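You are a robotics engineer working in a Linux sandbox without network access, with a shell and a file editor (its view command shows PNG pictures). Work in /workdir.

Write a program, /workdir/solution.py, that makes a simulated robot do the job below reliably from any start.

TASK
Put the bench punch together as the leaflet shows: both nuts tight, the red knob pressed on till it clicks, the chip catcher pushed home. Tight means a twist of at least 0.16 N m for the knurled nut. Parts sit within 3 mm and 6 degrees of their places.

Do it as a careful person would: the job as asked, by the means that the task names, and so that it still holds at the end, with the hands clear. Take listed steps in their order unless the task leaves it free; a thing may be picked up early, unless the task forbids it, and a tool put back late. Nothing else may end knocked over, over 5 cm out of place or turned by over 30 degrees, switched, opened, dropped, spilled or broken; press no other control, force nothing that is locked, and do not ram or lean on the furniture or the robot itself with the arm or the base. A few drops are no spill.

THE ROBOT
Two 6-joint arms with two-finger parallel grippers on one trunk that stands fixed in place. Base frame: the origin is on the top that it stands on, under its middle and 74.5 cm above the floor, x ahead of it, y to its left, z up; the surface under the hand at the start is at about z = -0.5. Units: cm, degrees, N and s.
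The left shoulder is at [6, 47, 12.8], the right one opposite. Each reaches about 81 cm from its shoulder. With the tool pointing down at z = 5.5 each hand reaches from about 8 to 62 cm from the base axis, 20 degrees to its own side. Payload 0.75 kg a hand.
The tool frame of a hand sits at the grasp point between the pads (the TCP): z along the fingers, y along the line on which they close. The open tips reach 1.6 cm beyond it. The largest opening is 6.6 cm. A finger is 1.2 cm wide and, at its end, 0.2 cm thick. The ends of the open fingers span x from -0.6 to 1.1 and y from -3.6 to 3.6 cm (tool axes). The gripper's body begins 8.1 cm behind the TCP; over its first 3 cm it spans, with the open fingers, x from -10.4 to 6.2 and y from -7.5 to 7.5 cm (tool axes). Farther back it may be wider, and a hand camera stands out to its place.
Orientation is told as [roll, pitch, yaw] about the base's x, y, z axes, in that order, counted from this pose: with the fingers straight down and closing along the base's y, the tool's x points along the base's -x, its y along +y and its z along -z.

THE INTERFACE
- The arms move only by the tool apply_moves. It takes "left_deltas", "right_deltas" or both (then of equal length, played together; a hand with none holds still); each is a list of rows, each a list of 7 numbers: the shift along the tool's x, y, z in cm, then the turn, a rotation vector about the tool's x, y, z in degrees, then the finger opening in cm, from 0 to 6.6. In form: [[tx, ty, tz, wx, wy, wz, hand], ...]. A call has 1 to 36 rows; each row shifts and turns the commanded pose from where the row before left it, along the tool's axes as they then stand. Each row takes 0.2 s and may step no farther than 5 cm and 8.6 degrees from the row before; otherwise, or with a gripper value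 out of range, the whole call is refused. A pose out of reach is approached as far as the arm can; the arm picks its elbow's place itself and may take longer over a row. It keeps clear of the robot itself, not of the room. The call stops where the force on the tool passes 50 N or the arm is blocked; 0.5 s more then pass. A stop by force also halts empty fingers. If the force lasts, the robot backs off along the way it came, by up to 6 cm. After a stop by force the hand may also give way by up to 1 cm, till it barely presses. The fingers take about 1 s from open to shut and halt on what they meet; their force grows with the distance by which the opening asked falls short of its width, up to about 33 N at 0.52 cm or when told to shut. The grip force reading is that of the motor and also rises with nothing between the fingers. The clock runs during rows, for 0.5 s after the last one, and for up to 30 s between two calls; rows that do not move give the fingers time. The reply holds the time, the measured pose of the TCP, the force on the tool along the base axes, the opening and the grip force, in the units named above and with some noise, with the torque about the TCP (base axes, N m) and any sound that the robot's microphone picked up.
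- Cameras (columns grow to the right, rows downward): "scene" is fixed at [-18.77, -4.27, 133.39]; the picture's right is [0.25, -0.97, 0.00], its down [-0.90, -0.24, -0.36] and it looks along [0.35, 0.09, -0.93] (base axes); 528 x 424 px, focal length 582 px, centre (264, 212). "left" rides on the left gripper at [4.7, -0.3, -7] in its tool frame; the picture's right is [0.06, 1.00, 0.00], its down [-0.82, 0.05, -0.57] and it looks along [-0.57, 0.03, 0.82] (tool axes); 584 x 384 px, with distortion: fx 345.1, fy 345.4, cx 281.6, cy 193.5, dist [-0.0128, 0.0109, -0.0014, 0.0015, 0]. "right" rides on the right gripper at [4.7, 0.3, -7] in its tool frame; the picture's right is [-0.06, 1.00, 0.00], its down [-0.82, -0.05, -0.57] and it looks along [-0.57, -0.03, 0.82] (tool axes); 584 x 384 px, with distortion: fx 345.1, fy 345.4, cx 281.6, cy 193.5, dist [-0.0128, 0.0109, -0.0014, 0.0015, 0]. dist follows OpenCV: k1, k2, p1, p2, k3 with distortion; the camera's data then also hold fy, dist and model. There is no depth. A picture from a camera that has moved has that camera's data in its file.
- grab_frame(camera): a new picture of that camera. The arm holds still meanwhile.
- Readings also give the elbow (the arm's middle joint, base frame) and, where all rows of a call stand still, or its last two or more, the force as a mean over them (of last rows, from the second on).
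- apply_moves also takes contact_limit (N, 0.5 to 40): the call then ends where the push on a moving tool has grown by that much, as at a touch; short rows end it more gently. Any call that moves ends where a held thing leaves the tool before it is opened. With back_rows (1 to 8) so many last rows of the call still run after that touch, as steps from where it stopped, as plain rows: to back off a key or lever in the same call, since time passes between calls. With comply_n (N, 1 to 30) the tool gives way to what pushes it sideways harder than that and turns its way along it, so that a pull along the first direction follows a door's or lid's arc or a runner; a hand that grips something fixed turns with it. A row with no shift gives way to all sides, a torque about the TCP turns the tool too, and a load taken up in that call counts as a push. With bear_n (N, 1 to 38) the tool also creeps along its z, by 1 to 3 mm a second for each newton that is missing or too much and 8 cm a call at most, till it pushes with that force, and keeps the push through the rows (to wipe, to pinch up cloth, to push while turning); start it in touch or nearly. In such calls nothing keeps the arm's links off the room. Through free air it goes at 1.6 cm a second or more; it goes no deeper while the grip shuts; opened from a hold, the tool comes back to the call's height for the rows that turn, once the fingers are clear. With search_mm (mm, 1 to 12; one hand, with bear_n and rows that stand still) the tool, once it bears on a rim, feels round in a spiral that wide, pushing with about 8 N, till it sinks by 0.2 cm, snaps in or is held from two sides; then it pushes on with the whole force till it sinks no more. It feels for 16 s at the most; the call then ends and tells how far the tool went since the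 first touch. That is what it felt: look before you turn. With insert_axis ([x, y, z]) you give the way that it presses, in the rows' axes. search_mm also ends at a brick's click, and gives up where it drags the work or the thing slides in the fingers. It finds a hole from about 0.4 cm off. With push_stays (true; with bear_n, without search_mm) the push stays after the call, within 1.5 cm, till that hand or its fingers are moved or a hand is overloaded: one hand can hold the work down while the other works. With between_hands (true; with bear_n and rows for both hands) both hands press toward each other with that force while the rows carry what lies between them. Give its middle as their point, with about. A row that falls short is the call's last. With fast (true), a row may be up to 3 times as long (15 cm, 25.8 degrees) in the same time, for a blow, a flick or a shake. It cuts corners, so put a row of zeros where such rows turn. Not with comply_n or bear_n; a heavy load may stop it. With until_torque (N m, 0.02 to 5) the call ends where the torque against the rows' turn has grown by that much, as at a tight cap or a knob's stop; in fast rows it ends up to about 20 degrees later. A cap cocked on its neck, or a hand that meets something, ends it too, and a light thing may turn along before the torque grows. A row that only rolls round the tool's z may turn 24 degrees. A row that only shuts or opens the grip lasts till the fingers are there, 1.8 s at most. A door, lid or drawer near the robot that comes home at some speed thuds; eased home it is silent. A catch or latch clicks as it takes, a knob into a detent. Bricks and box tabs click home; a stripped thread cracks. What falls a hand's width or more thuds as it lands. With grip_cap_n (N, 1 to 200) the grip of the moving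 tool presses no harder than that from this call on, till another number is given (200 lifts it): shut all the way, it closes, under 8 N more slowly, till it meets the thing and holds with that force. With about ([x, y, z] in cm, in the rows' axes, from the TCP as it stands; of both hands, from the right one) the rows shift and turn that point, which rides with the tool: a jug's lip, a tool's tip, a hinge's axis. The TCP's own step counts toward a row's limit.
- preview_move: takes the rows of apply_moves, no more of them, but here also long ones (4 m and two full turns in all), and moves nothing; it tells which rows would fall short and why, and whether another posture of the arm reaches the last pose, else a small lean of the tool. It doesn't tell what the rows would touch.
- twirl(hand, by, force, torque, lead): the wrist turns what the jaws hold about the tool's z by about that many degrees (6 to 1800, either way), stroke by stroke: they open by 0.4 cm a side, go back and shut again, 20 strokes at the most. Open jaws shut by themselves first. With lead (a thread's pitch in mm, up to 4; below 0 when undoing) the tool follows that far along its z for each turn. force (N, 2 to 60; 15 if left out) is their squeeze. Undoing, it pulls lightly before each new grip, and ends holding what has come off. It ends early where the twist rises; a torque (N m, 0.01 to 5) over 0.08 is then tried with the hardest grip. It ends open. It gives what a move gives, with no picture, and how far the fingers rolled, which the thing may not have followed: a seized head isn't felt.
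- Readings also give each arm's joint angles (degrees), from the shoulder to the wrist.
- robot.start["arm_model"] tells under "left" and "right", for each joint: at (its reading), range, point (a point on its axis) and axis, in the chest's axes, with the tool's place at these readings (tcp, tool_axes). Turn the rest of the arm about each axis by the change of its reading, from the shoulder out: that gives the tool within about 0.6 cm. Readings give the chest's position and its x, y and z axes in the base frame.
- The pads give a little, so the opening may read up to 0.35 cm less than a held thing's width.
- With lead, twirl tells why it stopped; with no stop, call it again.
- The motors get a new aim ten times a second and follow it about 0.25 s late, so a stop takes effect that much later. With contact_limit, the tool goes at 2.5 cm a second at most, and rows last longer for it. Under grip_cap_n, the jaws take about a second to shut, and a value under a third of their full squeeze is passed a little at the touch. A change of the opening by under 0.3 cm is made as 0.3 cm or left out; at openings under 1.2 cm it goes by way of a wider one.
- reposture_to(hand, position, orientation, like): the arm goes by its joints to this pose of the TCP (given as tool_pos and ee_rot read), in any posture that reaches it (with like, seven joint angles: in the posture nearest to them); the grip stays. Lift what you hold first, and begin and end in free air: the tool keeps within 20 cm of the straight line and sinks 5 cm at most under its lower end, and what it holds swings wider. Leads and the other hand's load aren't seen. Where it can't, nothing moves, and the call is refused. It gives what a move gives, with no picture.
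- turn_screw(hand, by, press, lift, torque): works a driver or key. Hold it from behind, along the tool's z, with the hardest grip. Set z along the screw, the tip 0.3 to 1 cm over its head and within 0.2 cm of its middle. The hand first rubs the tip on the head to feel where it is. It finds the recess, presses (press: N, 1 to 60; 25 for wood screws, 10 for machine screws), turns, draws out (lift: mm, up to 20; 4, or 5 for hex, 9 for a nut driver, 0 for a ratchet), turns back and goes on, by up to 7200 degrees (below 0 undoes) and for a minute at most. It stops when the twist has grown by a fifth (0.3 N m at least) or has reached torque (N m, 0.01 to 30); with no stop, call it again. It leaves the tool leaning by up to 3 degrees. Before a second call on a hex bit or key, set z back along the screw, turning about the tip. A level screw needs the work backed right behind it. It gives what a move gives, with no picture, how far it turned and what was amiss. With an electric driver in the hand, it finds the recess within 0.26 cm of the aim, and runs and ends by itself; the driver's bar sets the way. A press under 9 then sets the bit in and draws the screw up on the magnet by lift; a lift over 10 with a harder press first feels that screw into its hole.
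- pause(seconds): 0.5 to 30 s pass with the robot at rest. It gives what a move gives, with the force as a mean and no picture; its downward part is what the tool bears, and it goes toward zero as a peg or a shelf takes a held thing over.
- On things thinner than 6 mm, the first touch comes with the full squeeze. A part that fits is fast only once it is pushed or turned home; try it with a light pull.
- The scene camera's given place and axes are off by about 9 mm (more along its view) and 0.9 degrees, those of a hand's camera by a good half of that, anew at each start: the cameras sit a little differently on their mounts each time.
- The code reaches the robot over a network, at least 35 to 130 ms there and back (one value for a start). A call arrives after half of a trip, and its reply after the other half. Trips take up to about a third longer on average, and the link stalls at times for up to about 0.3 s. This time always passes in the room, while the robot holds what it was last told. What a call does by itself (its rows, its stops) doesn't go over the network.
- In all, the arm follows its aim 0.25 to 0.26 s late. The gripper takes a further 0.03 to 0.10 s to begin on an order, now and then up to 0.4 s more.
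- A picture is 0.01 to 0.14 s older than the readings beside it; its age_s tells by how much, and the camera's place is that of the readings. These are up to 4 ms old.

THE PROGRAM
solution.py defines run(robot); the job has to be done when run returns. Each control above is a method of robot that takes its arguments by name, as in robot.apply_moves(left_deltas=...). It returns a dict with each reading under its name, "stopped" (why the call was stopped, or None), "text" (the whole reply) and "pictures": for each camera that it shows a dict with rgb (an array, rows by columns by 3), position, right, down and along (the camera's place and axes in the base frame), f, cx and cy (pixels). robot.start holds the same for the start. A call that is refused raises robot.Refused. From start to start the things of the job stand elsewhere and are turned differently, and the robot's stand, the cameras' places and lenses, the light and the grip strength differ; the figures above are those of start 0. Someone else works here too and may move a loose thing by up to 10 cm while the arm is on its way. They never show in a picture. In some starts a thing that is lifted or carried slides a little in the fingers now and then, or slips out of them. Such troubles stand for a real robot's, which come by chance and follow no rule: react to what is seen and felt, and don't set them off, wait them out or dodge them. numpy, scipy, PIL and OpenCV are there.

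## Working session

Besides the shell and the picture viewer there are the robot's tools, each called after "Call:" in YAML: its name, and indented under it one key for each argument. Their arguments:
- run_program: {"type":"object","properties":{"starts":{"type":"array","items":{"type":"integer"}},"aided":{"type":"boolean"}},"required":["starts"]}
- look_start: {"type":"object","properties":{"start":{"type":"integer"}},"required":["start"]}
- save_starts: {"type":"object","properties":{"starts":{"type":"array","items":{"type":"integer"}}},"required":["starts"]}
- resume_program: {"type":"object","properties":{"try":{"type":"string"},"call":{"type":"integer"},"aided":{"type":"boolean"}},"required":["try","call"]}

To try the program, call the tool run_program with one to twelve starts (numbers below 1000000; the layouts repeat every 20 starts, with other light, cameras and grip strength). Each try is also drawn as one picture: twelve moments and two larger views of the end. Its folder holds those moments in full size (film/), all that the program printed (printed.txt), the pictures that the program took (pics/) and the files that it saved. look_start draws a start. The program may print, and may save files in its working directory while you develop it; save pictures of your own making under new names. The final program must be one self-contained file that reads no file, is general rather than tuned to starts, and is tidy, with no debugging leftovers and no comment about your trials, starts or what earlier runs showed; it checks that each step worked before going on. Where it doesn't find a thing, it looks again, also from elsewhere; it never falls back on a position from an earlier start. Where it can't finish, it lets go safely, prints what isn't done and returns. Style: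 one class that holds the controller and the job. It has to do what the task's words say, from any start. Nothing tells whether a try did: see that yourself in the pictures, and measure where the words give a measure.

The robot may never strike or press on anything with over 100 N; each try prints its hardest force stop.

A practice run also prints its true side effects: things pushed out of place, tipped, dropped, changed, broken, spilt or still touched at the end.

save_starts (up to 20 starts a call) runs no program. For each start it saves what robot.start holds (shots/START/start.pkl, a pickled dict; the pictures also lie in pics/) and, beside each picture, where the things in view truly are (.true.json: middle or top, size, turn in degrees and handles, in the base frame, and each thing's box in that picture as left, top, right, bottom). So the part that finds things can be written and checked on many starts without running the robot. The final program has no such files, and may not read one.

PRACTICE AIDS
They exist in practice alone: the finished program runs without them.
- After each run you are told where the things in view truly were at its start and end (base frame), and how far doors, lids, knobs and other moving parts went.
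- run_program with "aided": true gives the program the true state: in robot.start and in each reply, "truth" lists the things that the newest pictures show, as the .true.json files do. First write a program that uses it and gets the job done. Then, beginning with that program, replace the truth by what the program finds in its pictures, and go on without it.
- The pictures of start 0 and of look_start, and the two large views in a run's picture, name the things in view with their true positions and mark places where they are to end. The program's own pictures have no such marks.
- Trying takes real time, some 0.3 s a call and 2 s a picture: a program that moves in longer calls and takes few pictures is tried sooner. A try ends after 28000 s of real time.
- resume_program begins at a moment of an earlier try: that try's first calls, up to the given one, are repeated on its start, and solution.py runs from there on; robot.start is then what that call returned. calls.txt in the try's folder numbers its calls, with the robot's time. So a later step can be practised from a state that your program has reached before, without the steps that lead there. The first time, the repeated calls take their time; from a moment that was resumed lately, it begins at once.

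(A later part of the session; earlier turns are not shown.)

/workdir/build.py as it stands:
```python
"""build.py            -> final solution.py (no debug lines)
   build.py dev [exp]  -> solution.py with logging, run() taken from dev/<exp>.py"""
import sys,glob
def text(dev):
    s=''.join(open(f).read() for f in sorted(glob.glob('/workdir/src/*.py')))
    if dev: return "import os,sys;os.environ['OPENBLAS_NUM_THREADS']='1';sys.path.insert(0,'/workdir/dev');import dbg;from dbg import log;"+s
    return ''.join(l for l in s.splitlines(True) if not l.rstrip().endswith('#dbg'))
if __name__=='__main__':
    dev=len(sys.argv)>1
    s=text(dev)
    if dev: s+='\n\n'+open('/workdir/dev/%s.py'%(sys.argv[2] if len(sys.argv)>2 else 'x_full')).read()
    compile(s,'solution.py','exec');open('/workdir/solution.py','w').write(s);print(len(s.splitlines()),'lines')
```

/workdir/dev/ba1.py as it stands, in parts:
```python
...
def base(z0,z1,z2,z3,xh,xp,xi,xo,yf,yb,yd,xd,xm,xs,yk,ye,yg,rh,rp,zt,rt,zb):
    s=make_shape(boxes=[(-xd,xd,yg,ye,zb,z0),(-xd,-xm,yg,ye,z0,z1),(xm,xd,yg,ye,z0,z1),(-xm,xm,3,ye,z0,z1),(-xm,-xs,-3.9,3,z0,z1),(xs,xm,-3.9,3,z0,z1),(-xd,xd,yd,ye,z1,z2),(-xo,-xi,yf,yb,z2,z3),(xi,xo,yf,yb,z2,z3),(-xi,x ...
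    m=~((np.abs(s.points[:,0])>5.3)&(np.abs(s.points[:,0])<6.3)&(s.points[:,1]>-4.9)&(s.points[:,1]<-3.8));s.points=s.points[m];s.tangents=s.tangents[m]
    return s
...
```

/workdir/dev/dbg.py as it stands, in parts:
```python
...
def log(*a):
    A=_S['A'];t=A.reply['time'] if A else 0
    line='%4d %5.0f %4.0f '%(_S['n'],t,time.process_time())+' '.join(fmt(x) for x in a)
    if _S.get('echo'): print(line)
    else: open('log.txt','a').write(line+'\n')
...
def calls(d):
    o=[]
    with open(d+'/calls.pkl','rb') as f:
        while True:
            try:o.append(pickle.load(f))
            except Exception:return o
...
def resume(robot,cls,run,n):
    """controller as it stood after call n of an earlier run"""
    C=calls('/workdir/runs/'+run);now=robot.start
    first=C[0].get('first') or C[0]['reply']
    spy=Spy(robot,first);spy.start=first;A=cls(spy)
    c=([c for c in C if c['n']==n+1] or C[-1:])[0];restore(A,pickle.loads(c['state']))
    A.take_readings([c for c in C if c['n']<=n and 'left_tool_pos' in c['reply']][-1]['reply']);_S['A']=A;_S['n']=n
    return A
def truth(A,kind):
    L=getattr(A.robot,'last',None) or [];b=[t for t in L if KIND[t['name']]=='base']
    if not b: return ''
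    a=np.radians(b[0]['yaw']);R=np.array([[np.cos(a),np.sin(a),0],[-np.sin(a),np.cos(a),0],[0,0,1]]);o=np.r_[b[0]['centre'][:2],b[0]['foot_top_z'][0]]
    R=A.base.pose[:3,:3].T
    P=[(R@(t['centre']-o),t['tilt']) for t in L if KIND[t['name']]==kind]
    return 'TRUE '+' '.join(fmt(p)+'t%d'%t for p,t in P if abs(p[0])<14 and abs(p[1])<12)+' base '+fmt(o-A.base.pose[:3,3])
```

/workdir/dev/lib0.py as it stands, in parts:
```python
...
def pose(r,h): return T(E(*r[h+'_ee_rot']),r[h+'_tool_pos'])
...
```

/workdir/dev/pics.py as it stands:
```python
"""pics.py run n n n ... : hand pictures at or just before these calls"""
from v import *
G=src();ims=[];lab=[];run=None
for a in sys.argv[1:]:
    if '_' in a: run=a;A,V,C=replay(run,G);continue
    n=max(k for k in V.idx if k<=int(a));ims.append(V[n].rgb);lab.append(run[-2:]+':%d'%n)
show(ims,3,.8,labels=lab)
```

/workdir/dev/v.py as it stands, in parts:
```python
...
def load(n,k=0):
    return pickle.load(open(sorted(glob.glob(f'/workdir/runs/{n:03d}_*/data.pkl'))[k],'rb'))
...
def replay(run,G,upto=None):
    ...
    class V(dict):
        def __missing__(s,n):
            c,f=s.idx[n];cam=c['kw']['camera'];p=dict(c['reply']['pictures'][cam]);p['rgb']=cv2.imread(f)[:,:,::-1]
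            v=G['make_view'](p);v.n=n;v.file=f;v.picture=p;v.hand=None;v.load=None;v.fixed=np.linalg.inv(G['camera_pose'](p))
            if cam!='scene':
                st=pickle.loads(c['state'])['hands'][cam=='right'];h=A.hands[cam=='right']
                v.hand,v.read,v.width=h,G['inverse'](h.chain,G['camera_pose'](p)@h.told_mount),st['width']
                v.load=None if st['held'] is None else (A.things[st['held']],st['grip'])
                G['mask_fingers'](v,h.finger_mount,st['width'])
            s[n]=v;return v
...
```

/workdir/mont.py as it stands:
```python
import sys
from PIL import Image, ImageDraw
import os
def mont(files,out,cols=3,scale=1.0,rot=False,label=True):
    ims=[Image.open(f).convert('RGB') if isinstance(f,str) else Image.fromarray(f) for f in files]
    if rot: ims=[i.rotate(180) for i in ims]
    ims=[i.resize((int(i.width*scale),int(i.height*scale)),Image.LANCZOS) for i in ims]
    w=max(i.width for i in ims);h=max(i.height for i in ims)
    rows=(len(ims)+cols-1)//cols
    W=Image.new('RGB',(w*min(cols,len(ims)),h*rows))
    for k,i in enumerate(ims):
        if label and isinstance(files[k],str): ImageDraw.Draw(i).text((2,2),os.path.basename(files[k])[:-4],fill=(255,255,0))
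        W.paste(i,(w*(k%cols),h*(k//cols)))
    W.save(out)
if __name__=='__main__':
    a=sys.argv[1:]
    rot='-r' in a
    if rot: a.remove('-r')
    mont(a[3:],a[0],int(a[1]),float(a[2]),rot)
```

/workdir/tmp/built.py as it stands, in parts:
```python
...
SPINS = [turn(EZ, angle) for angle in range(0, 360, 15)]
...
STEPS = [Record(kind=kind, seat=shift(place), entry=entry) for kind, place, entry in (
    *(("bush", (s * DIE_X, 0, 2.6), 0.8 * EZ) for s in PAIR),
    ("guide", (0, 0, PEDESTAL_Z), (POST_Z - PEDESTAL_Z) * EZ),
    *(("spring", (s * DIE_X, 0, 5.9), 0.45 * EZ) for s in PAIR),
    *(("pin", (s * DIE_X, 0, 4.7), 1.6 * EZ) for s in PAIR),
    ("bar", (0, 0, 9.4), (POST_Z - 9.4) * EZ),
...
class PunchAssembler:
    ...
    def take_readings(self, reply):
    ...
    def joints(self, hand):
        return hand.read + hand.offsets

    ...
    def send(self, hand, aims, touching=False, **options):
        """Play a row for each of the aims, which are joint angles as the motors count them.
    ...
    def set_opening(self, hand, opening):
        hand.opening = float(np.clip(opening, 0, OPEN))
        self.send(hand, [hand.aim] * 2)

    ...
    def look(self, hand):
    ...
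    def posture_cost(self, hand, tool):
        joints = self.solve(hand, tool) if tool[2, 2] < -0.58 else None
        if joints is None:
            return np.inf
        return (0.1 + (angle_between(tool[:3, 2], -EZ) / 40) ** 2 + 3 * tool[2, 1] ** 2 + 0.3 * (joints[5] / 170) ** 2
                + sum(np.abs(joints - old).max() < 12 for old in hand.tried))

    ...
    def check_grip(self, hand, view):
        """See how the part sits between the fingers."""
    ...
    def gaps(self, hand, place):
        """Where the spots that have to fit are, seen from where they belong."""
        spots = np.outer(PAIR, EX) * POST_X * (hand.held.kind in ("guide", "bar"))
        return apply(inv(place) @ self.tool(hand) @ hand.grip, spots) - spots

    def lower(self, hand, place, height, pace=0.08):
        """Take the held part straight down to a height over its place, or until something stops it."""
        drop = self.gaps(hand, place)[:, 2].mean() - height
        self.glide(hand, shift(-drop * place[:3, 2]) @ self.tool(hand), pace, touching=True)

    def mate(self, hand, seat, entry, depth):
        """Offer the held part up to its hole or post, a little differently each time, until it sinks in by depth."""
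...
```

```bash
cd /workdir && python3 - <<'E'
s=open('dev/v.py').read()
s=s.replace("st=pickle.loads(c['state'])['hands'][cam=='right'];h=A.hands[cam=='right']","S=pickle.loads(c['state']);st=S['hands'][cam=='right'];h=A.hands[cam=='right']")
s=s.replace("(A.things[st['held']],st['grip'])","(G['make_thing'](S['things'][st['held']]['kind']),st['grip'])")
open('dev/v.py','w').write(s)
E
cd dev && python3 pics.py 013_start20 103 110 112 013_start21 213 013_start33 154 013_start35 394 396 580 582; sed -n '/DONE 7/,$p' ../runs/013_start35/log.txt | cut -c1-260 | head -120
```

```text
 329   705   83 DONE 7 bar
 334   718   83 inspect nut 2 nut 0.84 16.03 tilt 37.97 [19.05 -26.73 -0.30] [-0.13 0.07 -0.24]
 334   718   86 plan nut 4.64 r17:1.8 r20:1.8 l0:1.8 l0:0.5 [14.82 -7.32]
 337   731   86   before grip 0.85 71.24 [-0.14 -0.03 -0.01 -0.00 0.00 -0.00]
 341   738   86     sneak 3 [-0.05 0.04 0.05] [-0.02 -0.05 -0.14 -0.40 -0.17 -0.46]
 342   740   86   gripped nut 2.44 2.64
 344   743   86   in hand nut 0.94 68.00 False [0.05 -0.06 -0.04 0.09 2.22 0.01]
 346   750   86   in hand nut 0.92 65.46 True [0.01 -0.00 -0.01 -0.02 -0.35 -0.00]
 356   771   88 inspect nut 3 nut 0.64 12.44 tilt 0.36 [14.99 -8.09 -0.59] [-0.06 -0.05 -0.06]
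 356   771   94 plan nut 6.57 r29:2.1 r30:3.5 l0:1.6 l0:0.5 [11.00 21.71]
 358   786   94   before grip 0.82 106.96 [0.16 -0.03 0.00 -0.02 0.05 0.00]
 362   793   94     sneak 3 [-0.14 -0.06 0.04] [0.13 -0.19 -0.22 0.44 -0.00 0.88]
 363   794   94   gripped nut 2.56 2.64
 365   797   94   in hand nut 0.81 68.15 True [-0.03 0.14 0.02 -0.05 0.21 -0.02]
 367   805   94   in hand nut 0.72 60.36 True [0.00 0.00 0.00 -0.02 -0.20 0.00]
 377   833   95 inspect nut 2 nut 0.88 16.19 tilt 0.70 [10.72 21.92 -0.65] [-0.22 -0.32 -0.13]
 377   833   97 plan nut 0.77 l0:1.5 l0:0.5 [38.91 3.27]
 379   841   97   before grip 0.82 105.53 [0.00 0.00 0.00 0.01 0.02 -0.00]
 383   848   97     sneak 3 [0.06 0.04 -0.04] [0.10 0.14 -0.05 0.09 -0.10 0.30]
 384   850   97   gripped nut 2.42 2.64
 386   853   97   in hand nut 0.77 59.93 True [-0.01 0.03 0.01 0.15 -0.04 -0.01]
 388   859   97   in hand nut 0.86 67.80 True [0.00 0.00 0.01 0.26 0.00 -0.00]
 388   859   98   base 0.82 65.05 True [-0.04 0.04 0.01 -0.06 0.04 0.09]
 392   866   98     sneak 3 [0.13 -0.05 -0.31] [0.22 -0.07 0.46 0.39 0.72 0.20]
 392   866   98   hover 0 [0.13 0.05 0.09 0.13 0.05 0.09]
 393   868   98   down [0.14 0.06 0.05 0.14 0.06 0.05]
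 394   868   98   in hand nut 0.76 59.01 True [0.01 -0.00 -0.01 0.01 0.57 0.00]
 394   868   98   base 0.70 49.60 True [0.02 0.01 0.00 -0.02 0.01 0.02]
 394   868   98   seen [0.13 0.06 0.07 0.13 0.06 0.07] TRUE [-10.31 0.36 12.60]t1 base [-0.24 -0.28 0.11]
 395   868   98   >> twirl the grip shut on nothing heard: thud / fingers rolled: 160.0 / strokes: 2 / stopped: the grip shut on nothing
 396   889   98   twirled [-0.12 0.13 0.82] [-0.11 -1.18 -1.05 0.29 0.73 -67.98] 0.72 TRUE  base [-0.24 -0.28 0.11]
 400   895   98   base 0.72 213.70 True [0.04 -0.09 0.01 -0.12 0.02 -0.26]
 400   895   98 confirm nut 0.21 24.36 0.05 [-0.04 -0.03 -0.05 -1.82 1.54 0.00] TRUE  base [-0.20 -0.36 0.11]
 402   900   98   base 0.73 328.91 True [-0.01 -0.01 0.05 -0.02 0.03 -0.00]
 402   900   98 confirm nut 0.23 57.61 0.07 [-0.07 -0.01 -0.07 -0.85 3.58 0.01] TRUE  base [-0.21 -0.37 0.11]
 404   906   99   base 0.78 477.31 True [0.00 -0.00 0.01 -0.28 0.04 -0.04]
 404   906   99 confirm nut 0.24 85.06 0.09 [-0.12 0.04 -0.05 -0.06 4.57 -0.00] TRUE  base [-0.21 -0.37 0.11]
 404   906   99 TROUBLE 8 the nut does not sit right
 406   913  100   base 0.72 373.86 True [-0.10 0.07 0.02 0.09 0.03 0.17]
 414   930  102 inspect nut 4 pin 0.62 3.27 tilt 84.06 [35.80 2.65 3.09] [-3.13 -0.59 -6.71]
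 421   951  104 inspect nut 3 nut 0.63 12.02 tilt 34.23 [30.12 -13.51 -0.37] [-0.04 -0.01 -0.05]
 421   951  107 plan nut 5.58 r24:2.3 r9:1.6 l0:1.7 l0:1.2 [14.95 -7.81]
 423   958  107   before grip 0.50 60.78 [0.00 0.08 -0.00 0.02 0.01 0.00]
 427   965  107     sneak 3 [0.06 0.00 -0.09] [0.13 0.24 -0.23 -0.15 -0.11 0.05]
 428   966  107   gripped nut 2.40 2.64
 430   970  107   in hand nut 0.94 72.01 True [0.07 0.03 -0.16 0.15 0.35 -0.01]
 433   981  108   in hand nut 0.67 48.51 True [0.05 0.00 -0.08 -0.13 -10.02 -0.01]
 443  1004  109 inspect nut 3 nut 0.67 13.51 tilt 0.20 [15.10 -8.13 -0.59] [0.02 -0.14 -0.29]
 443  1004  115 plan nut 6.65 r30:2.2 r30:3.5 l0:1.6 l0:0.6 [11.00 21.71]
 445  1014  115   before grip 0.81 104.97 [0.05 -0.02 -0.00 0.00 0.02 -0.00]
 449  1022  115     sneak 3 [-0.02 -0.01 -0.08] [0.16 0.11 0.10 -1.38 0.11 -1.92]
 450  1023  115   gripped nut 2.42 2.64
 452  1026  115   in hand nut 0.82 63.58 True [-0.03 -0.01 0.02 -0.01 0.09 0.00]
 454  1034  115   in hand nut 0.72 56.08 True [0.01 0.00 -0.00 0.19 0.19 -0.05]
 466  1066  117 inspect nut 3 nut 0.62 11.24 tilt 1.30 [10.95 21.64 -0.70] [-0.20 -0.28 -0.18]
 466  1066  119 plan nut 0.81 l1:1.5 l0:0.6 [39.01 3.24]
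 468  1071  119   before grip 0.83 107.43 [-0.05 -0.01 -0.00 0.02 -0.01 0.00]
 472  1078  119     sneak 3 [0.01 -0.05 -0.09] [-0.13 0.20 -0.02 0.23 0.21 -0.26]
 473  1079  119   gripped nut 2.42 2.64
 475  1082  120   in hand nut 0.82 62.93 True [0.04 0.04 -0.02 0.62 -0.83 -0.02]
 477  1088  120   in hand nut 0.87 66.64 True [0.01 -0.00 -0.01 0.13 0.36 0.00]
 477  1088  120   base 0.81 67.22 True [0.06 0.04 0.01 -0.07 0.05 0.20]
 481  1096  120     sneak 3 [-0.05 0.02 -0.15] [0.07 0.19 0.64 0.28 0.42 -0.19]
 481  1096  120   hover 0 [-0.05 -0.03 0.25 -0.05 -0.03 0.25]
 482  1098  120   down [-0.06 -0.03 -0.08 -0.06 -0.03 -0.08]
 483  1098  120   in hand nut 0.79 61.85 True [0.01 -0.00 -0.01 -0.27 0.15 0.00]
 483  1098  120   base 0.70 53.11 True [-0.01 -0.00 0.00 -0.03 0.03 -0.05]
 483  1098  120   seen [-0.08 -0.04 -0.06 -0.08 -0.04 -0.06] TRUE [-10.10 0.26 12.40]t0 base [-0.25 -0.27 0.11]
 484  1098  120   >> twirl the grip shut on nothing heard: thud / fingers rolled: 160.0 / strokes: 2 / stopped: the grip shut on nothing
 485  1118  120   twirled [-0.28 0.31 1.65] [-0.11 -1.74 1.02 -0.29 -0.48 -182.80] 0.00 TRUE [-3.10 -7.44 0.70]t180 base [-0.25 -0.27 0.11]
 489  1125  120   base 0.65 284.06 True [0.03 0.03 0.10 -0.00 0.05 -0.10]
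 489  1125  120 confirm nut 0.18 23.00 0.13 [0.05 0.05 -0.06 -2.51 3.00 0.00] TRUE [-3.09 -7.45 0.70]t180 base [-0.22 -0.24 0.11]
 491  1129  121   base 0.56 380.78 True [-0.02 -0.00 0.11 0.01 -0.12 0.03]
 491  1129  121 confirm nut 0.20 52.81 0.07 [-0.05 -0.07 -0.06 -4.56 4.89 -0.01] TRUE [-3.09 -7.45 0.70]t180 base [-0.24 -0.24 0.11]
 493  1135  121   base 0.47 350.65 True [0.04 -0.02 0.05 0.22 -0.30 0.12]
 493  1135  121 confirm nut 0.21 82.82 0.10 [0.01 -0.13 0.02 -5.20 4.76 0.01] TRUE [-3.11 -7.44 0.70]t180 base [-0.20 -0.26 0.11]
 493  1135  121 TROUBLE 8 the nut does not sit right
 496  1144  122   base 0.74 234.21 True [-0.08 -0.06 -0.01 0.08 0.10 -0.04]
 504  1166  125 inspect nut 4 bush 0.75 10.70 tilt 92.70 [38.89 3.98 3.92] [-0.07 0.75 -5.87]
 508  1176  126 inspect spring 2 bush 0.38 -0.61 tilt 119.84 [37.97 41.64 0.80] [1.41 1.55 0.66]
 516  1188  127 spot 7.15 [32.50 11.25] ('nut', 16, 0.87)
 516  1188  128 spot 4.96 [39.50 -11.50] ('nut', 11, 0.63)
 516  1188  129 spot 2.86 [41.25 -8.75] ('nut', -2, 0.37)
 522  1203  131 inspect nut 3 nut 0.67 18.21 tilt 178.79 [31.81 10.92 0.79] [0.02 0.04 1.95]
 522  1203  136 plan nut 14.56 l49:4.2 l39:3.2 l49:3.4 l40:2.9 l0:1.6 l0:0.5 [14.14 22.00]
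 524  1213  136   before grip 0.88 141.77 [0.04 0.09 -0.00 -0.07 -0.06 0.02]
 529  1222  136     sneak 3 [0.03 0.04 -0.04] [-0.03 0.06 -0.07 -0.11 -0.05 -0.04]
 530  1224  136   gripped nut 2.44 2.64
 532  1226  136   in hand nut 0.74 86.89 True [0.02 -0.05 0.08 -0.66 1.68 0.35]
 535  1237  136   in hand nut 0.80 92.07 True [-0.03 0.00 -0.05 -0.07 -2.70 0.04]
 543  1255  137 inspect nut 2 nut 0.79 14.77 tilt 89.95 [13.66 21.94 0.56] [0.01 -0.03 -0.06]
 543  1255  140 plan nut 6.90 l49:3.3 l40:2.8 l0:1.5 l0:0.5 [11.00 21.01]
 545  1264  140   before grip 0.71 88.58 [0.03 0.03 -0.00 0.01 0.00 0.00]
 549  1271  140     sneak 3 [-0.01 0.03 -0.02] [-0.12 0.01 0.16 0.17 0.07 0.52]
 550  1272  140   gripped nut 2.44 2.64
 552  1276  141   in hand nut 0.88 52.67 True [-0.00 0.06 0.03 0.09 -0.02 0.03]
 555  1285  141   in hand nut 0.92 55.01 True [0.01 0.00 -0.01 -0.00 0.04 -0.00]
 563  1302  142 inspect nut 2 nut 0.86 15.57 tilt 0.83 [11.08 22.08 -0.67] [0.06 -0.00 -0.04]
 563  1302  144 plan nut 0.79 l0:1.5 l0:0.5 [38.98 3.28]
 565  1312  144   before grip 0.78 100.21 [-0.02 0.01 0.00 0.00 0.02 -0.00]
 569  1319  144     sneak 3 [0.08 0.11 -0.10] [0.04 0.15 0.09 0.33 0.02 0.48]
 570  1320  144   gripped nut 2.58 2.64
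 572  1324  144   in hand nut 0.70 57.25 True [-0.00 0.04 -0.00 0.30 0.27 -0.02]
 574  1330  144   in hand nut 0.83 68.05 True [0.00 0.00 0.00 0.05 -0.04 -0.00]
 574  1330  144   base 0.79 66.74 True [0.02 0.04 0.00 -0.07 0.10 0.03]
 578  1337  145     sneak 3 [-0.06 0.10 0.04] [-0.04 0.88 1.52 -0.12 0.99 0.09]
 578  1337  145   hover 0 [-0.11 0.03 0.44 -0.11 0.03 0.44]
 579  1340  145   down [-0.05 0.03 -0.03 -0.05 0.03 -0.03]
 580  1340  145   in hand nut 0.81 66.81 True [0.01 0.00 -0.02 -0.08 0.39 0.00]
 580  1340  145   base 0.73 50.84 True [0.00 0.01 -0.01 0.04 -0.04 -0.10]
 580  1340  145   seen [-0.09 0.02 0.02 -0.09 0.02 0.02] TRUE [-10.10 0.15 12.50]t1 base [-0.26 -0.27 0.11]
 581  1340  145   >> twirl the grip shut on nothing fingers rolled: 162.0 / strokes: 4 / stopped: the grip shut on nothing
 582  1382  145   twirled [0.65 0.90 -0.05] [-0.34 -1.19 -3.75 -1.18 5.75 -183.19] 0.00 TRUE [-10.19 -0.75 12.10]t0 base [-0.66 0.83 0.11]
 586  1389  145   base 0.55 210.41 False [0.44 -1.04 0.05 -0.02 -0.00 5.96]
 586  1389  145 confirm nut 0.41 52.74 0.05 [-0.06 0.01 0.03 -1.03 2.26 0.00] TRUE [-10.21 0.31 12.10]t0 base [-0.24 -0.22 0.11]
 588  1394  145   base 0.63 454.35 True [0.01 -0.02 0.04 0.11 -0.02 0.00]
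 588  1394  145 confirm nut 0.40 96.41 0.09 [-0.07 -0.07 -0.05 -1.77 1.08 0.00] TRUE [-10.21 0.31 12.10]t0 base [-0.23 -0.23 0.11]
 590  1400  146   base 0.60 488.86 True [0.02 0.00 -0.01 0.61 -0.08 0.31]
 590  1400  146 confirm nut 0.33 128.59 0.12 [0.09 0.02 0.09 2.03 -0.45 -0.00] TRUE [-10.21 0.37 12.10]t0 base [-0.22 -0.23 0.11]
 590  1400  146 TROUBLE 8 the nut does not sit right
```

View /workdir/tmp/a.png

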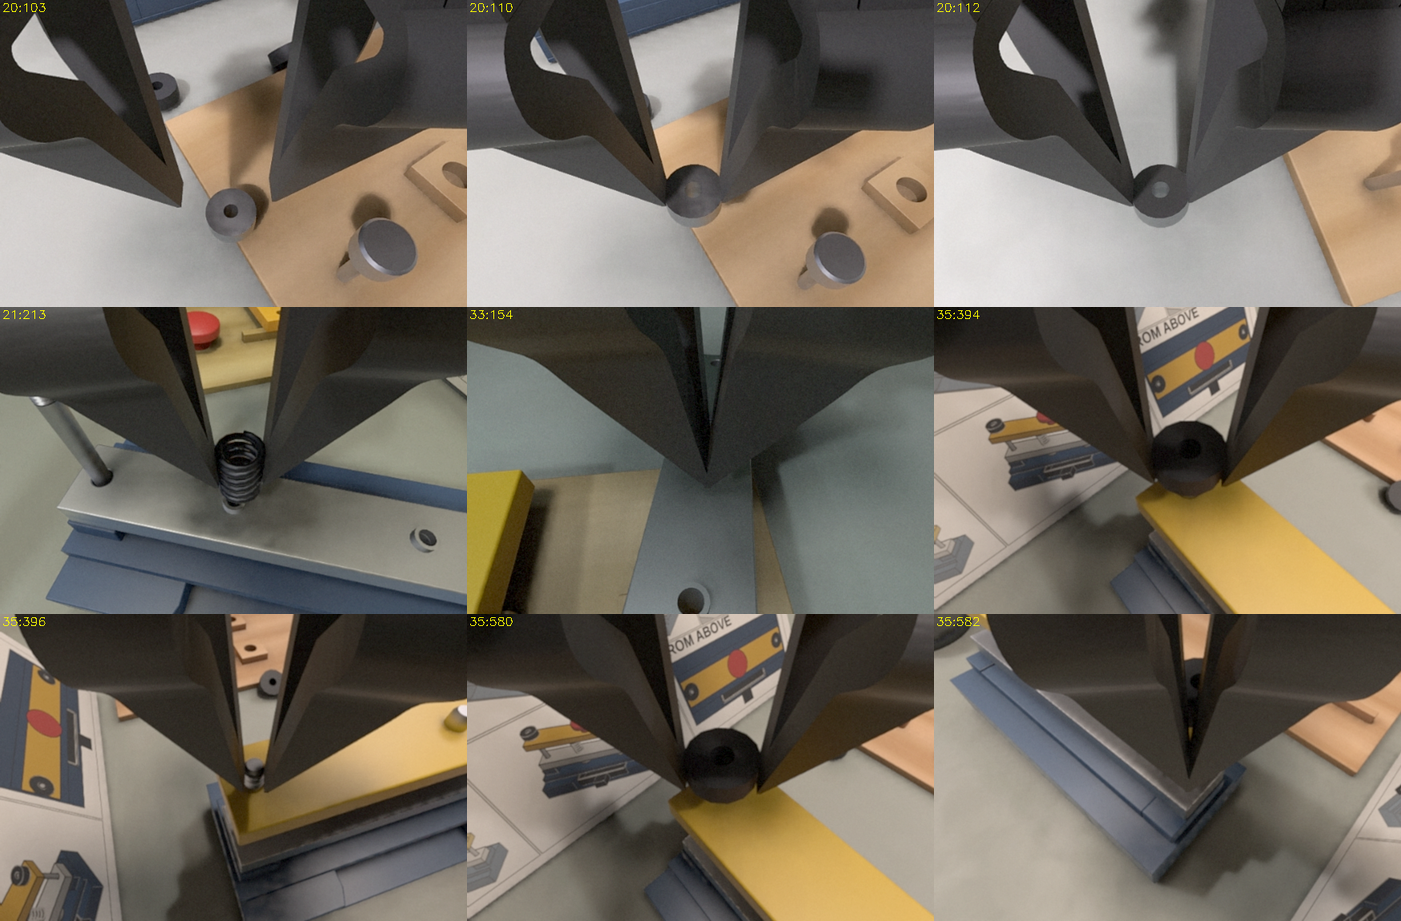

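```bash
cd /workdir && sed -n '570,576p' runs/013_start35/calls.txt | cut -c1-200; python3 - <<'E'
import json
T=json.load(open('shots/0/pics/000_scene.true.json'))
T=T if isinstance(T,list) else T.get('things',T)
for t in T:
    if 'nut' in t['name'] or 'base' in t['name'] or 'catch' in t['name']: print(t)
E
cat > dev/x_nut.py <<'E'
import traceback
def run(robot):
    A=dbg.resume(robot,PunchAssembler,'013_start35',572)
    try:
        h=A.hands[0]
        C=dbg.calls('/workdir/runs/013_start35')
        st=STEPS[8]
        seats=[st.seat@s for s in SPINS]
        seat=min(seats,key=lambda s:A.posture_cost(h,A.base.pose@s@inv(h.grip)))
        h.tried=[]
        place=A.mate(h,seat,norm(st.entry),-0.3)
        def roll(by,**kw):
            n=int(abs(by)/8)+1
            ok=A.send(h,[h.aim+np.eye(6)[5]*by*(k+1)/n for k in range(n)],True,**kw)
            log('roll',by,A.joints(h)[5],A.gaps(h,place)[0],'lag',h.aim-h.read,'M',np.array(A.reply['left_moment']),'F',np.array(A.reply['left_wrist_force']),h.width)
            return ok
        def see():
            v=A.look(h);A.check_grip(h,v);log('see',A.gaps(h,place)[0],dbg.truth(A,'nut'))
        while A.joints(h)[5]>-165:
            roll(max(-60,-170-A.joints(h)[5]))
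        see()
        for k in range(6):
            roll(56)
            if k%2: see()
    except Exception: log(traceback.format_exc());print('EXC')
E
python3 build.py dev x_nut
```

```text
570 1320.4 s apply_moves
571 1323.5 s apply_moves
572 1323.6 s grab_frame
573 1329.8 s apply_moves
574 1329.9 s grab_frame
575 1331.5 s apply_moves
576 1333.3 s apply_moves
{'name': 'bench punch base', 'centre': [31.2, 5.2, 5.4], 'size': [23.6, 10.0, 11.9], 'yaw': 178.0, 'tilt': 0, 'foot_top_z': [-0.5, 11.4], 'box': [242, 161, 307, 268]}
{'name': 'chip catcher', 'centre': [26.9, 46.1, 1.2], 'size': [10.9, 8.9, 1.8], 'yaw': -37.0, 'tilt': 0, 'foot_top_z': [0.3, 2.1], 'box': [84, 169, 135, 214]}
{'name': 'knurled nut', 'centre': [22.7, -9.1, 0.2], 'size': [2.7, 2.7, 1.4], 'yaw': -113.0, 'tilt': 0, 'foot_top_z': [-0.5, 0.9], 'box': [319, 257, 331, 269]}
{'name': 'knurled nut', 'centre': [32.1, -11.3, 0.6], 'size': [2.7, 2.7, 1.4], 'yaw': 56.0, 'tilt': 50, 'foot_top_z': [-1.2, 2.4], 'box': [336, 223, 347, 234]}
1537 lines
```

Call:
resume_program:
  try: "013_start35"
  call: 572
  aided: true

```text
start 35: the program ran to its end; ended at 1325 s after 1 calls; force stops 0; side effects: pp nut0 is still touched; picture: runs/014_start35/film.png
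truly, at the start (base frame, cm): bench punch base middle [28.5, 3.1, 5.3], turned 178.0 degrees; chip catcher middle [23.9, 34.1, 1.1], turned -25.0 degrees; guide block middle [42.0, 29.5, 2.1], turned -90.0 degrees; press bar middle [34.4, 29.5, 2.2], turned -90.0 degrees; die bush middle [37.4, -14.9, 1.0], turned 87.0 degrees; punch spring middle [22.9, -20.6, 1.4], turned -83.0 degrees; cutter pin middle [37.6, -20.8, 2.5], turned -39.0 degrees; die bush middle [18.9, -20.8, 1.0], turned 23.0 degrees; punch spring middle [34.2, -29.3, 1.4], turned 6.0 degrees; cutter pin middle [39.4, -26.5, 2.5], turned 22.0 degrees; knurled nut middle [29.8, -13.5, 0.3], turned 13.0 degrees; knurled nut middle [18.0, -27.0, 0.4], turned -27.0 degrees; palm knob middle [25.2, 13.5, 1.1], turned -14.0 degrees; punch parts board middle [32.3, -23.0, 1.2], turned -90.0 degrees; punch bar board middle [32.2, 29.5, 0.3], turned -90.0 degrees; punch leaflet middle [57.2, 1.5, 12.6], turned -90.0 degrees
truly, at the end (base frame, cm): bench punch base middle [28.5, 3.1, 5.3], turned 177.0 degrees; chip catcher middle [23.9, 34.1, 1.1], turned -25.0 degrees; guide block middle [28.4, 3.2, 4.9], turned -3.0 degrees; press bar middle [28.5, 3.1, 9.9], turned -2.0 degrees; punch spring middle [32.5, 3.0, 6.5], turned -99.0 degrees; punch spring middle [24.5, 3.3, 6.5], turned 51.0 degrees; knurled nut middle [3.5, 32.3, 1.0], turned 59.0 degrees; knurled nut middle [39.0, -12.6, 0.1], turned -109.0 degrees; palm knob middle [25.2, 13.5, 1.1], turned -14.0 degrees; punch bar board middle [32.2, 29.5, 0.3], turned -90.0 degrees; punch parts board middle [32.3, -23.1, 1.2], turned -90.0 degrees
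EXC
```

```bash
cd /workdir && cat runs/014_start35/log.txt | cut -c1-250
```

```text
 573  1324    1   >> apply_moves None left hand out of reach, approached as far as the arm can: row 4 (row 4: the arm would meet the robot's body; short by 3.2 cm and 2.0 degrees)
 573  1325    1 Traceback (most recent call last):
  File "solution.py", line 1523, in run
    place=A.mate(h,seat,norm(st.entry),-0.3)
  File "solution.py", line 1371, in mate
    self.carry(hand, self.base.pose @ seat @ shift(0, 0, entry + (3.6 if kind == "pin" else 1.8)))
    ~~~~~~~~~~^^^^^^^^^^^^^^^^^^^^^^^^^^^^^^^^^^^^^^^^^^^^^^^^^^^^^^^^^^^^^^^^^^^^^^^^^^^^^^^^^^^^
  File "solution.py", line 1309, in carry
    self.travel(hand, self.reach(hand, pose @ inv(hand.grip)))
    ~~~~~~~~~~~^^^^^^^^^^^^^^^^^^^^^^^^^^^^^^^^^^^^^^^^^^^^^^^
  File "solution.py", line 696, in travel
    raise RuntimeError("the %s arm was stopped on its way" % hand.name)
RuntimeError: the left arm was stopped on its way
```

```bash
cd /workdir && python3 - <<'E'
s=open('dev/dbg.py').read()
s=s.replace("""    A.take_readings([c for c in C if c['n']<=n and""","""    for h,d in zip(A.hands,pickle.loads([c for c in C if c['n']==n][0]['state'])['hands']): h.aim,h.play,h.opening=d['aim'],d['play'],d['opening']
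    A.take_readings([c for c in C if c['n']<=n and""")
open('dev/dbg.py','w').write(s)
E
python3 build.py dev x_nut
```

```text
1537 lines
```

Call:
resume_program:
  try: "013_start35"
  call: 572
  aided: true

```text
start 35: the program ran to its end; ended at 1361 s after 21 calls; force stops 0; side effects: pp nut0 is still touched; picture: runs/015_start35/film.png
truly, at the start (base frame, cm): bench punch base middle [28.5, 3.1, 5.3], turned 178.0 degrees; chip catcher middle [23.9, 34.1, 1.1], turned -25.0 degrees; guide block middle [42.0, 29.5, 2.1], turned -90.0 degrees; press bar middle [34.4, 29.5, 2.2], turned -90.0 degrees; die bush middle [37.4, -14.9, 1.0], turned 87.0 degrees; punch spring middle [22.9, -20.6, 1.4], turned -83.0 degrees; cutter pin middle [37.6, -20.8, 2.5], turned -39.0 degrees; die bush middle [18.9, -20.8, 1.0], turned 23.0 degrees; punch spring middle [34.2, -29.3, 1.4], turned 6.0 degrees; cutter pin middle [39.4, -26.5, 2.5], turned 22.0 degrees; knurled nut middle [29.8, -13.5, 0.3], turned 13.0 degrees; knurled nut middle [18.0, -27.0, 0.4], turned -27.0 degrees; palm knob middle [25.2, 13.5, 1.1], turned -14.0 degrees; punch parts board middle [32.3, -23.0, 1.2], turned -90.0 degrees; punch bar board middle [32.2, 29.5, 0.3], turned -90.0 degrees; punch leaflet middle [57.2, 1.5, 12.6], turned -90.0 degrees
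truly, at the end (base frame, cm): bench punch base middle [28.5, 3.1, 5.3], turned 177.0 degrees; chip catcher middle [23.9, 34.1, 1.1], turned -25.0 degrees; guide block middle [28.4, 3.2, 4.9], turned -3.0 degrees; press bar middle [28.5, 3.1, 9.9], turned -2.0 degrees; punch spring middle [32.5, 3.0, 6.5], turned -99.0 degrees; punch spring middle [24.5, 3.3, 6.5], turned 51.0 degrees; knurled nut middle [38.8, 2.7, 12.3], turned -93.0 degrees; knurled nut middle [39.0, -12.6, 0.1], turned -109.0 degrees; palm knob middle [25.2, 13.5, 1.1], turned -14.0 degrees; punch leaflet middle [57.2, 1.5, 12.6], turned -90.0 degrees; punch parts board middle [32.3, -23.1, 1.2], turned -90.0 degrees; punch bar board middle [32.2, 29.5, 0.3], turned -90.0 degrees
```

```bash
cd /workdir && cat runs/015_start35/log.txt | cut -c1-250
```

```text
 574  1330    1   in hand nut 0.92 75.62 True [0.01 0.00 -0.01 0.25 0.14 -0.00]
 574  1330    1   base 0.68 57.84 True [0.04 0.01 -0.00 -0.04 0.08 -0.06]
 578  1337    1     sneak 3 [-0.05 0.04 0.10] [-0.01 0.28 0.32 0.01 0.12 0.14]
 578  1337    1   hover 0 [-0.05 -0.02 0.50 -0.05 -0.02 0.50]
 579  1340    1   down [0.03 0.02 -0.09 0.03 0.02 -0.09]
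 580  1340    1   in hand nut 0.97 79.73 True [0.00 -0.00 -0.00 0.19 0.03 -0.00]
 580  1340    1   base 0.85 62.10 True [0.02 -0.02 -0.01 0.01 -0.01 -0.24]
 580  1340    1   seen [0.02 0.03 -0.07 0.02 0.03 -0.07] TRUE [-10.21 0.21 12.50]t0 base [-0.23 -0.33 0.11]
 581  1342    1 roll -60 -52.43 [-0.05 -0.03 1.40] lag [0.10 -2.04 0.73 0.27 0.02 -1.19] M [0.03 0.07 -0.10] F [1.60 -2.40 -1.90] 2.58
 582  1344    1 roll -60 -112.75 [0.12 0.07 1.47] lag [0.07 -1.98 0.76 0.25 0.22 -0.88] M [0.04 0.07 -0.06] F [9.10 -12.20 2.70] 2.58
 583  1347    1 roll -57.25 -169.78 [0.06 0.18 1.52] lag [0.04 -2.02 0.92 0.24 -0.08 -1.10] M [0.02 0.02 -0.11] F [3.60 -4.90 1.40] 2.58
 584  1347    1   in hand nut 0.86 70.25 True [0.01 -0.00 -0.01 0.10 0.22 0.00]
 584  1347    1 see [0.07 0.18 1.53] TRUE [-10.31 0.21 12.60]t2 base [-0.23 -0.33 0.11]
 585  1349    1 roll 56 -115.14 [0.00 0.07 1.60] lag [0.06 -1.73 0.55 0.20 0.07 0.26] M [-0.09 -0.01 0.09] F [-1.90 0.40 -3.00] 2.58
 586  1352    1 roll 56 -58.99 [0.01 -0.03 1.63] lag [0.09 -1.72 0.59 0.30 0.26 0.11] M [0.05 0.06 0.10] F [0.80 -2.80 -0.50] 2.56
 587  1352    1   in hand nut 0.86 70.52 True [-0.00 -0.00 -0.00 -0.04 -0.11 0.00]
 587  1352    1 see [0.01 -0.03 1.63] TRUE [-10.21 0.31 12.70]t2 base [-0.23 -0.33 0.11]
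 588  1354    1 roll 56 -2.99 [-0.16 0.07 1.81] lag [0.06 -1.73 0.94 0.21 -0.24 0.11] M [-0.04 -0.02 0.07] F [-4.60 5.00 -3.30] 2.56
 589  1356    1 roll 56 53.00 [-0.05 0.16 1.67] lag [0.06 -1.61 0.44 0.25 0.53 0.12] M [0.06 0.05 0.10] F [7.30 -11.10 2.40] 2.56
 590  1356    1   in hand nut 0.92 75.20 True [-0.00 0.00 0.00 -0.09 0.07 -0.00]
 590  1356    1 see [-0.05 0.17 1.66] TRUE [-10.30 0.11 12.70]t1 base [-0.23 -0.33 0.11]
 591  1359    1 roll 56 109.14 [0.11 0.26 1.91] lag [0.04 -1.67 1.03 0.27 0.24 -0.02] M [0.06 -0.04 0.08] F [4.00 -6.70 2.00] 2.56
 592  1361    1 roll 56 164.89 [0.10 0.22 1.77] lag [0.08 -1.72 0.83 0.18 0.16 0.23] M [-0.05 -0.09 0.08] F [-0.50 0.50 -1.40] 2.56
 593  1361    1   in hand nut 0.80 66.00 True [-0.02 0.00 0.02 -0.03 -0.34 -0.00]
 593  1361    1 see [0.09 0.21 1.75] TRUE [-10.31 0.21 12.90]t3 base [-0.23 -0.33 0.11]
```

```bash
cd /workdir && python3 - <<'E'
s=open('dev/x_nut.py').read()
s=s.replace("""        while A.joints(h)[5]>-165:""","""        A.lower(h,place,0.4);see()
        while A.joints(h)[5]>-165:""")
s=s.replace("""            if k%2: see()
""","""            if k%2: see()
        for j in range(3):
            A.set_opening(h,4.0);log('open',A.gaps(h,place)[0])
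            roll(-335);A.look(h);log(dbg.truth(A,'nut'))
            A.set_opening(h,0);see()
            for k in range(3):
                roll(112);see()
""")
open('dev/x_nut.py','w').write(s)
E
python3 build.py dev x_nut
```

```text
1544 lines
```

Call:
resume_program:
  try: "013_start35"
  call: 572
  aided: true

```text
start 35: the program ran to its end; ended at 1350 s after 14 calls; force stops 0; side effects: none; picture: runs/016_start35/film.png
truly, at the start (base frame, cm): bench punch base middle [28.5, 3.1, 5.3], turned 178.0 degrees; chip catcher middle [23.9, 34.1, 1.1], turned -25.0 degrees; guide block middle [42.0, 29.5, 2.1], turned -90.0 degrees; press bar middle [34.4, 29.5, 2.2], turned -90.0 degrees; die bush middle [37.4, -14.9, 1.0], turned 87.0 degrees; punch spring middle [22.9, -20.6, 1.4], turned -83.0 degrees; cutter pin middle [37.6, -20.8, 2.5], turned -39.0 degrees; die bush middle [18.9, -20.8, 1.0], turned 23.0 degrees; punch spring middle [34.2, -29.3, 1.4], turned 6.0 degrees; cutter pin middle [39.4, -26.5, 2.5], turned 22.0 degrees; knurled nut middle [29.8, -13.5, 0.3], turned 13.0 degrees; knurled nut middle [18.0, -27.0, 0.4], turned -27.0 degrees; palm knob middle [25.2, 13.5, 1.1], turned -14.0 degrees; punch parts board middle [32.3, -23.0, 1.2], turned -90.0 degrees; punch bar board middle [32.2, 29.5, 0.3], turned -90.0 degrees; punch leaflet middle [57.2, 1.5, 12.6], turned -90.0 degrees
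truly, at the end (base frame, cm): bench punch base middle [28.5, 3.2, 5.3], turned 178.0 degrees; chip catcher middle [23.9, 34.1, 1.1], turned -25.0 degrees; guide block middle [28.5, 3.2, 4.9], turned -2.0 degrees; press bar middle [28.6, 3.1, 9.9], turned -2.0 degrees; punch spring middle [32.6, 3.0, 6.5], turned -99.0 degrees; punch spring middle [24.6, 3.3, 6.5], turned 52.0 degrees; knurled nut middle [38.7, 2.8, 11.5], turned 24.0 degrees; knurled nut middle [39.0, -12.6, 0.1], turned -109.0 degrees; palm knob middle [25.2, 13.5, 1.1], turned -14.0 degrees; punch leaflet middle [57.2, 1.5, 12.6], turned -90.0 degrees; punch parts board middle [32.3, -23.1, 1.2], turned -90.0 degrees; punch bar board middle [32.2, 29.5, 0.3], turned -90.0 degrees
EXC
```

```bash
cd /workdir && cat runs/016_start35/log.txt | cut -c1-250 | tail -n +9
```

```text
 582  1343    1   in hand nut 0.94 76.72 True [-0.00 -0.00 0.00 0.08 0.29 0.00]
 582  1343    1 see [-0.00 -0.01 1.03] TRUE [-10.21 0.23 12.20]t0 base [-0.22 -0.33 0.11]
 583  1345    1 roll -60 -51.78 [-0.32 -0.65 1.02] lag [0.59 -1.20 0.15 0.47 -0.53 -1.72] M [0.14 0.00 -0.58] F [-1.50 -1.70 6.70] 2.38
 584  1345    1   >> apply_moves stopped in row 8 (left hand): the held thing left the tool; the commanded pose is now the measured one stopped in row 8 (left hand): the held thing left the tool; the commanded pose is now the measured one
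 584  1348    1 roll -60 -106.60 [0.37 -1.82 1.06] lag [0.00 0.00 0.00 0.00 0.00 0.00] M [-0.06 0.01 0.11] F [-2.80 2.10 -1.20] 0.00
 585  1350    1 roll -60 -165.76 [0.34 -1.96 0.99] lag [0.20 0.07 -0.27 0.09 0.07 -0.84] M [-0.05 -0.05 -0.10] F [-5.70 6.70 -3.20] 0.00
 586  1350    1 Traceback (most recent call last):
  File "solution.py", line 1534, in run
    see()
    ~~~^^
  File "solution.py", line 1530, in see
    v=A.look(h);A.check_grip(h,v);log('see',A.gaps(h,place)[0],dbg.truth(A,'nut'))
                ~~~~~~~~~~~~^^^^^
  File "solution.py", line 1291, in check_grip
    raise RuntimeError("the %s has slipped" % part.kind)
RuntimeError: the nut has slipped
```

```bash
cd /workdir && head -9 runs/016_start35/log.txt | cut -c1-250; python3 - <<'E'
s=open('dev/dbg.py').read()
s=s.replace("P=[(R@(t['centre']-o),t['tilt']) for","P=[(R@(t['centre']-o),(t['tilt'],t['yaw'])) for").replace("'t%d'%t for","'t%d y%d'%t for")
open('dev/dbg.py','w').write(s)
s=open('dev/x_nut.py').read()
s=s[:s.index("        A.lower(h,place,0.4)")]+"""        for z in (0.9,0.7,0.4):
            A.lower(h,place,z);see();log(np.array(A.reply['left_wrist_force']),h.aim-h.read)
            if A.gaps(h,place)[0,2]<1.15: break
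        for k in range(10):
            roll(15);see()
    except Exception: log(traceback.format_exc());print('EXC')
"""
open('dev/x_nut.py','w').write(s)
E
python3 build.py dev x_nut
```

```text
 574  1330    1   in hand nut 0.92 75.67 True [0.01 0.00 -0.01 0.30 0.12 -0.00]
 574  1330    1   base 0.75 64.65 True [0.05 0.02 -0.00 0.02 0.06 -0.08]
 578  1337    1     sneak 3 [-0.04 0.05 0.05] [0.09 0.27 0.39 0.23 0.17 -0.02]
 578  1337    1   hover 0 [-0.06 -0.01 0.45 -0.06 -0.01 0.45]
 579  1340    1   down [-0.03 -0.01 -0.25 -0.03 -0.01 -0.25]
 580  1340    1   in hand nut 0.96 78.79 True [0.00 0.00 -0.00 0.10 0.02 -0.00]
 580  1340    1   base 0.83 63.08 True [0.02 -0.04 0.01 -0.07 0.05 -0.13]
 580  1340    1   seen [-0.02 0.01 -0.25 -0.02 0.01 -0.25] TRUE [-10.11 0.23 12.30]t0 base [-0.22 -0.33 0.11]
 582  1343    1   in hand nut 0.94 76.72 True [-0.00 -0.00 0.00 0.08 0.29 0.00]
1536 lines
```

Call:
resume_program:
  try: "013_start35"
  call: 572
  aided: true

```text
start 35: the program ran to its end; ended at 1357 s after 32 calls; force stops 0; side effects: pp nut0 is still touched; picture: runs/017_start35/film.png
truly, at the start (base frame, cm): bench punch base middle [28.5, 3.1, 5.3], turned 178.0 degrees; chip catcher middle [23.9, 34.1, 1.1], turned -25.0 degrees; guide block middle [42.0, 29.5, 2.1], turned -90.0 degrees; press bar middle [34.4, 29.5, 2.2], turned -90.0 degrees; die bush middle [37.4, -14.9, 1.0], turned 87.0 degrees; punch spring middle [22.9, -20.6, 1.4], turned -83.0 degrees; cutter pin middle [37.6, -20.8, 2.5], turned -39.0 degrees; die bush middle [18.9, -20.8, 1.0], turned 23.0 degrees; punch spring middle [34.2, -29.3, 1.4], turned 6.0 degrees; cutter pin middle [39.4, -26.5, 2.5], turned 22.0 degrees; knurled nut middle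 [29.8, -13.5, 0.3], turned 13.0 degrees; knurled nut middle [18.0, -27.0, 0.4], turned -27.0 degrees; palm knob middle [25.2, 13.5, 1.1], turned -14.0 degrees; punch parts board middle [32.3, -23.0, 1.2], turned -90.0 degrees; punch bar board middle [32.2, 29.5, 0.3], turned -90.0 degrees; punch leaflet middle [57.2, 1.5, 12.6], turned -90.0 degrees
truly, at the end (base frame, cm): bench punch base middle [28.5, 3.1, 5.3], turned 177.0 degrees; chip catcher middle [23.9, 34.1, 1.1], turned -25.0 degrees; guide block middle [28.4, 3.1, 4.9], turned -3.0 degrees; press bar middle [28.5, 3.1, 9.9], turned -2.0 degrees; punch spring middle [32.5, 2.9, 6.5], turned -99.0 degrees; punch spring middle [24.5, 3.3, 6.5], turned 51.0 degrees; knurled nut middle [38.7, 2.6, 11.5], turned -86.0 degrees; knurled nut middle [39.0, -12.6, 0.1], turned -109.0 degrees; palm knob middle [25.2, 13.5, 1.1], turned -14.0 degrees; punch leaflet middle [57.2, 1.5, 12.6], turned -90.0 degrees; punch parts board middle [32.3, -23.1, 1.2], turned -90.0 degrees; punch bar board middle [32.2, 29.5, 0.3], turned -90.0 degrees
```

```bash
cd /workdir && cat runs/017_start35/log.txt | cut -c1-250 | tail -n +6
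```

```text
 580  1339    1   in hand nut 0.96 78.41 True [0.01 0.00 -0.01 0.06 0.07 -0.00]
 580  1339    1   base 0.82 65.03 True [0.01 -0.04 -0.01 0.13 -0.04 -0.34]
 580  1339    1   seen [-0.05 -0.08 -0.06 -0.05 -0.08 -0.06] TRUE [-10.11 0.19 12.40]t0 y65 base [-0.23 -0.34 0.11]
 582  1341    1   in hand nut 0.96 78.59 True [0.01 0.00 -0.01 0.13 -0.08 -0.00]
 582  1341    1 see [0.04 -0.05 1.23] TRUE [-10.21 0.29 12.30]t0 y65 base [-0.23 -0.34 0.11]
 582  1341    1 [6.40 -10.40 1.80] [0.25 -2.09 1.24 0.13 -0.11 -0.50]
 584  1344    1   in hand nut 0.95 77.60 True [-0.00 -0.00 0.00 0.03 0.18 0.00]
 584  1344    1 see [0.01 -0.05 1.10] TRUE [-10.21 0.29 12.20]t0 y65 base [-0.23 -0.34 0.11]
 584  1344    1 [5.10 -6.90 4.20] [0.23 -2.09 1.41 0.19 -0.57 -0.54]
 585  1345    1 roll 15 21.27 [-0.00 -0.04 1.09] lag [0.22 -1.72 0.70 0.26 0.03 0.26] M [0.07 0.21 0.16] F [3.30 -6.80 3.00] 2.58
 586  1345    1   in hand nut 0.93 76.31 True [-0.00 0.00 0.00 0.07 -0.15 -0.00]
 586  1345    1 see [0.00 -0.04 1.08] TRUE [-10.21 0.29 12.20]t0 y51 base [-0.23 -0.34 0.11]
 587  1346    1 roll 15 36.27 [-0.00 -0.03 1.09] lag [0.17 -1.78 0.81 0.41 -0.08 0.26] M [0.04 0.23 0.13] F [3.50 -6.10 2.00] 2.58
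 588  1346    1   in hand nut 0.90 73.51 True [-0.01 -0.00 0.00 0.03 -0.05 0.00]
 588  1346    1 see [-0.00 -0.04 1.08] TRUE [-10.21 0.29 12.20]t0 y36 base [-0.23 -0.34 0.11]
 589  1348    1 roll 15 51.19 [-0.01 -0.03 1.07] lag [0.20 -1.66 0.59 0.39 0.09 0.35] M [0.07 0.12 0.13] F [5.90 -10.50 4.50] 2.58
 590  1348    2   in hand nut 0.89 72.93 True [0.01 -0.00 -0.01 0.21 0.02 -0.00]
 590  1348    2 see [-0.01 -0.03 1.08] TRUE [-10.21 0.29 12.10]t0 y20 base [-0.23 -0.34 0.11]
 591  1349    2 roll 15 66.33 [0.01 -0.01 1.07] lag [0.20 -1.75 0.73 0.40 0.01 0.21] M [-0.10 0.05 0.13] F [4.30 -6.00 1.50] 2.56
 592  1349    2   in hand nut 0.93 75.90 True [0.00 -0.00 0.00 -0.17 -0.54 0.00]
 592  1349    2 see [0.02 -0.02 1.07] TRUE [-10.21 0.29 12.10]t0 y5 base [-0.23 -0.34 0.11]
 593  1350    2 roll 15 81.25 [0.01 -0.01 1.06] lag [0.20 -1.72 0.67 0.45 0.01 0.29] M [-0.18 0.00 0.14] F [1.30 -3.80 0.80] 2.56
 594  1350    2   in hand nut 0.98 80.40 True [-0.00 -0.00 -0.00 0.08 -0.18 0.00]
 594  1350    2 see [0.01 -0.02 1.06] TRUE [-10.21 0.29 12.10]t0 y-10 base [-0.23 -0.34 0.11]
 595  1351    2 roll 15 96.42 [0.00 0.00 1.05] lag [0.22 -1.62 0.46 0.39 0.13 0.11] M [-0.31 -0.02 0.13] F [-0.10 -1.40 -1.40] 2.56
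 596  1351    2   in hand nut 0.98 80.21 True [-0.00 0.00 0.00 -0.10 -0.47 -0.00]
 596  1351    2 see [0.01 -0.01 1.05] TRUE [-10.21 0.29 12.10]t0 y-25 base [-0.23 -0.34 0.11]
 597  1353    2 roll 15 111.42 [0.02 0.00 1.05] lag [0.19 -1.62 0.46 0.45 0.11 0.12] M [-0.27 -0.07 0.10] F [-1.50 1.60 -4.80] 2.56
 598  1353    2   in hand nut 0.99 81.09 True [-0.01 -0.00 0.02 0.02 -0.16 -0.00]
 598  1353    2 see [0.01 -0.01 1.04] TRUE [-10.21 0.29 12.10]t0 y-40 base [-0.23 -0.34 0.11]
 599  1354    2 roll 15 126.37 [0.01 -0.01 1.04] lag [0.20 -1.73 0.65 0.43 -0.11 0.16] M [-0.32 0.01 0.12] F [-3.10 4.40 -4.80] 2.56
 600  1354    2   in hand nut 0.94 76.71 True [0.01 0.00 -0.00 -0.15 -0.16 -0.00]
 600  1354    2 see [0.02 -0.01 1.04] TRUE [-10.21 0.29 12.10]t0 y-56 base [-0.23 -0.34 0.11]
 601  1355    2 roll 15 141.17 [0.03 0.01 1.03] lag [0.15 -1.65 0.49 0.52 0.01 0.36] M [-0.21 0.02 0.12] F [0.20 0.40 -4.80] 2.56
 602  1355    2   in hand nut 0.92 74.42 True [-0.00 -0.00 0.00 -0.52 0.13 -0.00]
 602  1355    2 see [0.03 0.01 1.03] TRUE [-10.21 0.29 12.10]t0 y-71 base [-0.23 -0.34 0.11]
 603  1357    2 roll 15 156.44 [0.05 0.01 1.03] lag [0.14 -1.69 0.57 0.49 -0.07 0.10] M [-0.18 0.12 0.07] F [-3.20 2.10 -4.10] 2.56
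 604  1357    2   in hand nut 0.82 66.65 True [-0.00 0.00 0.01 0.04 0.17 -0.00]
 604  1357    2 see [0.05 0.01 1.02] TRUE [-10.21 0.29 12.10]t0 y-86 base [-0.23 -0.34 0.11]
```

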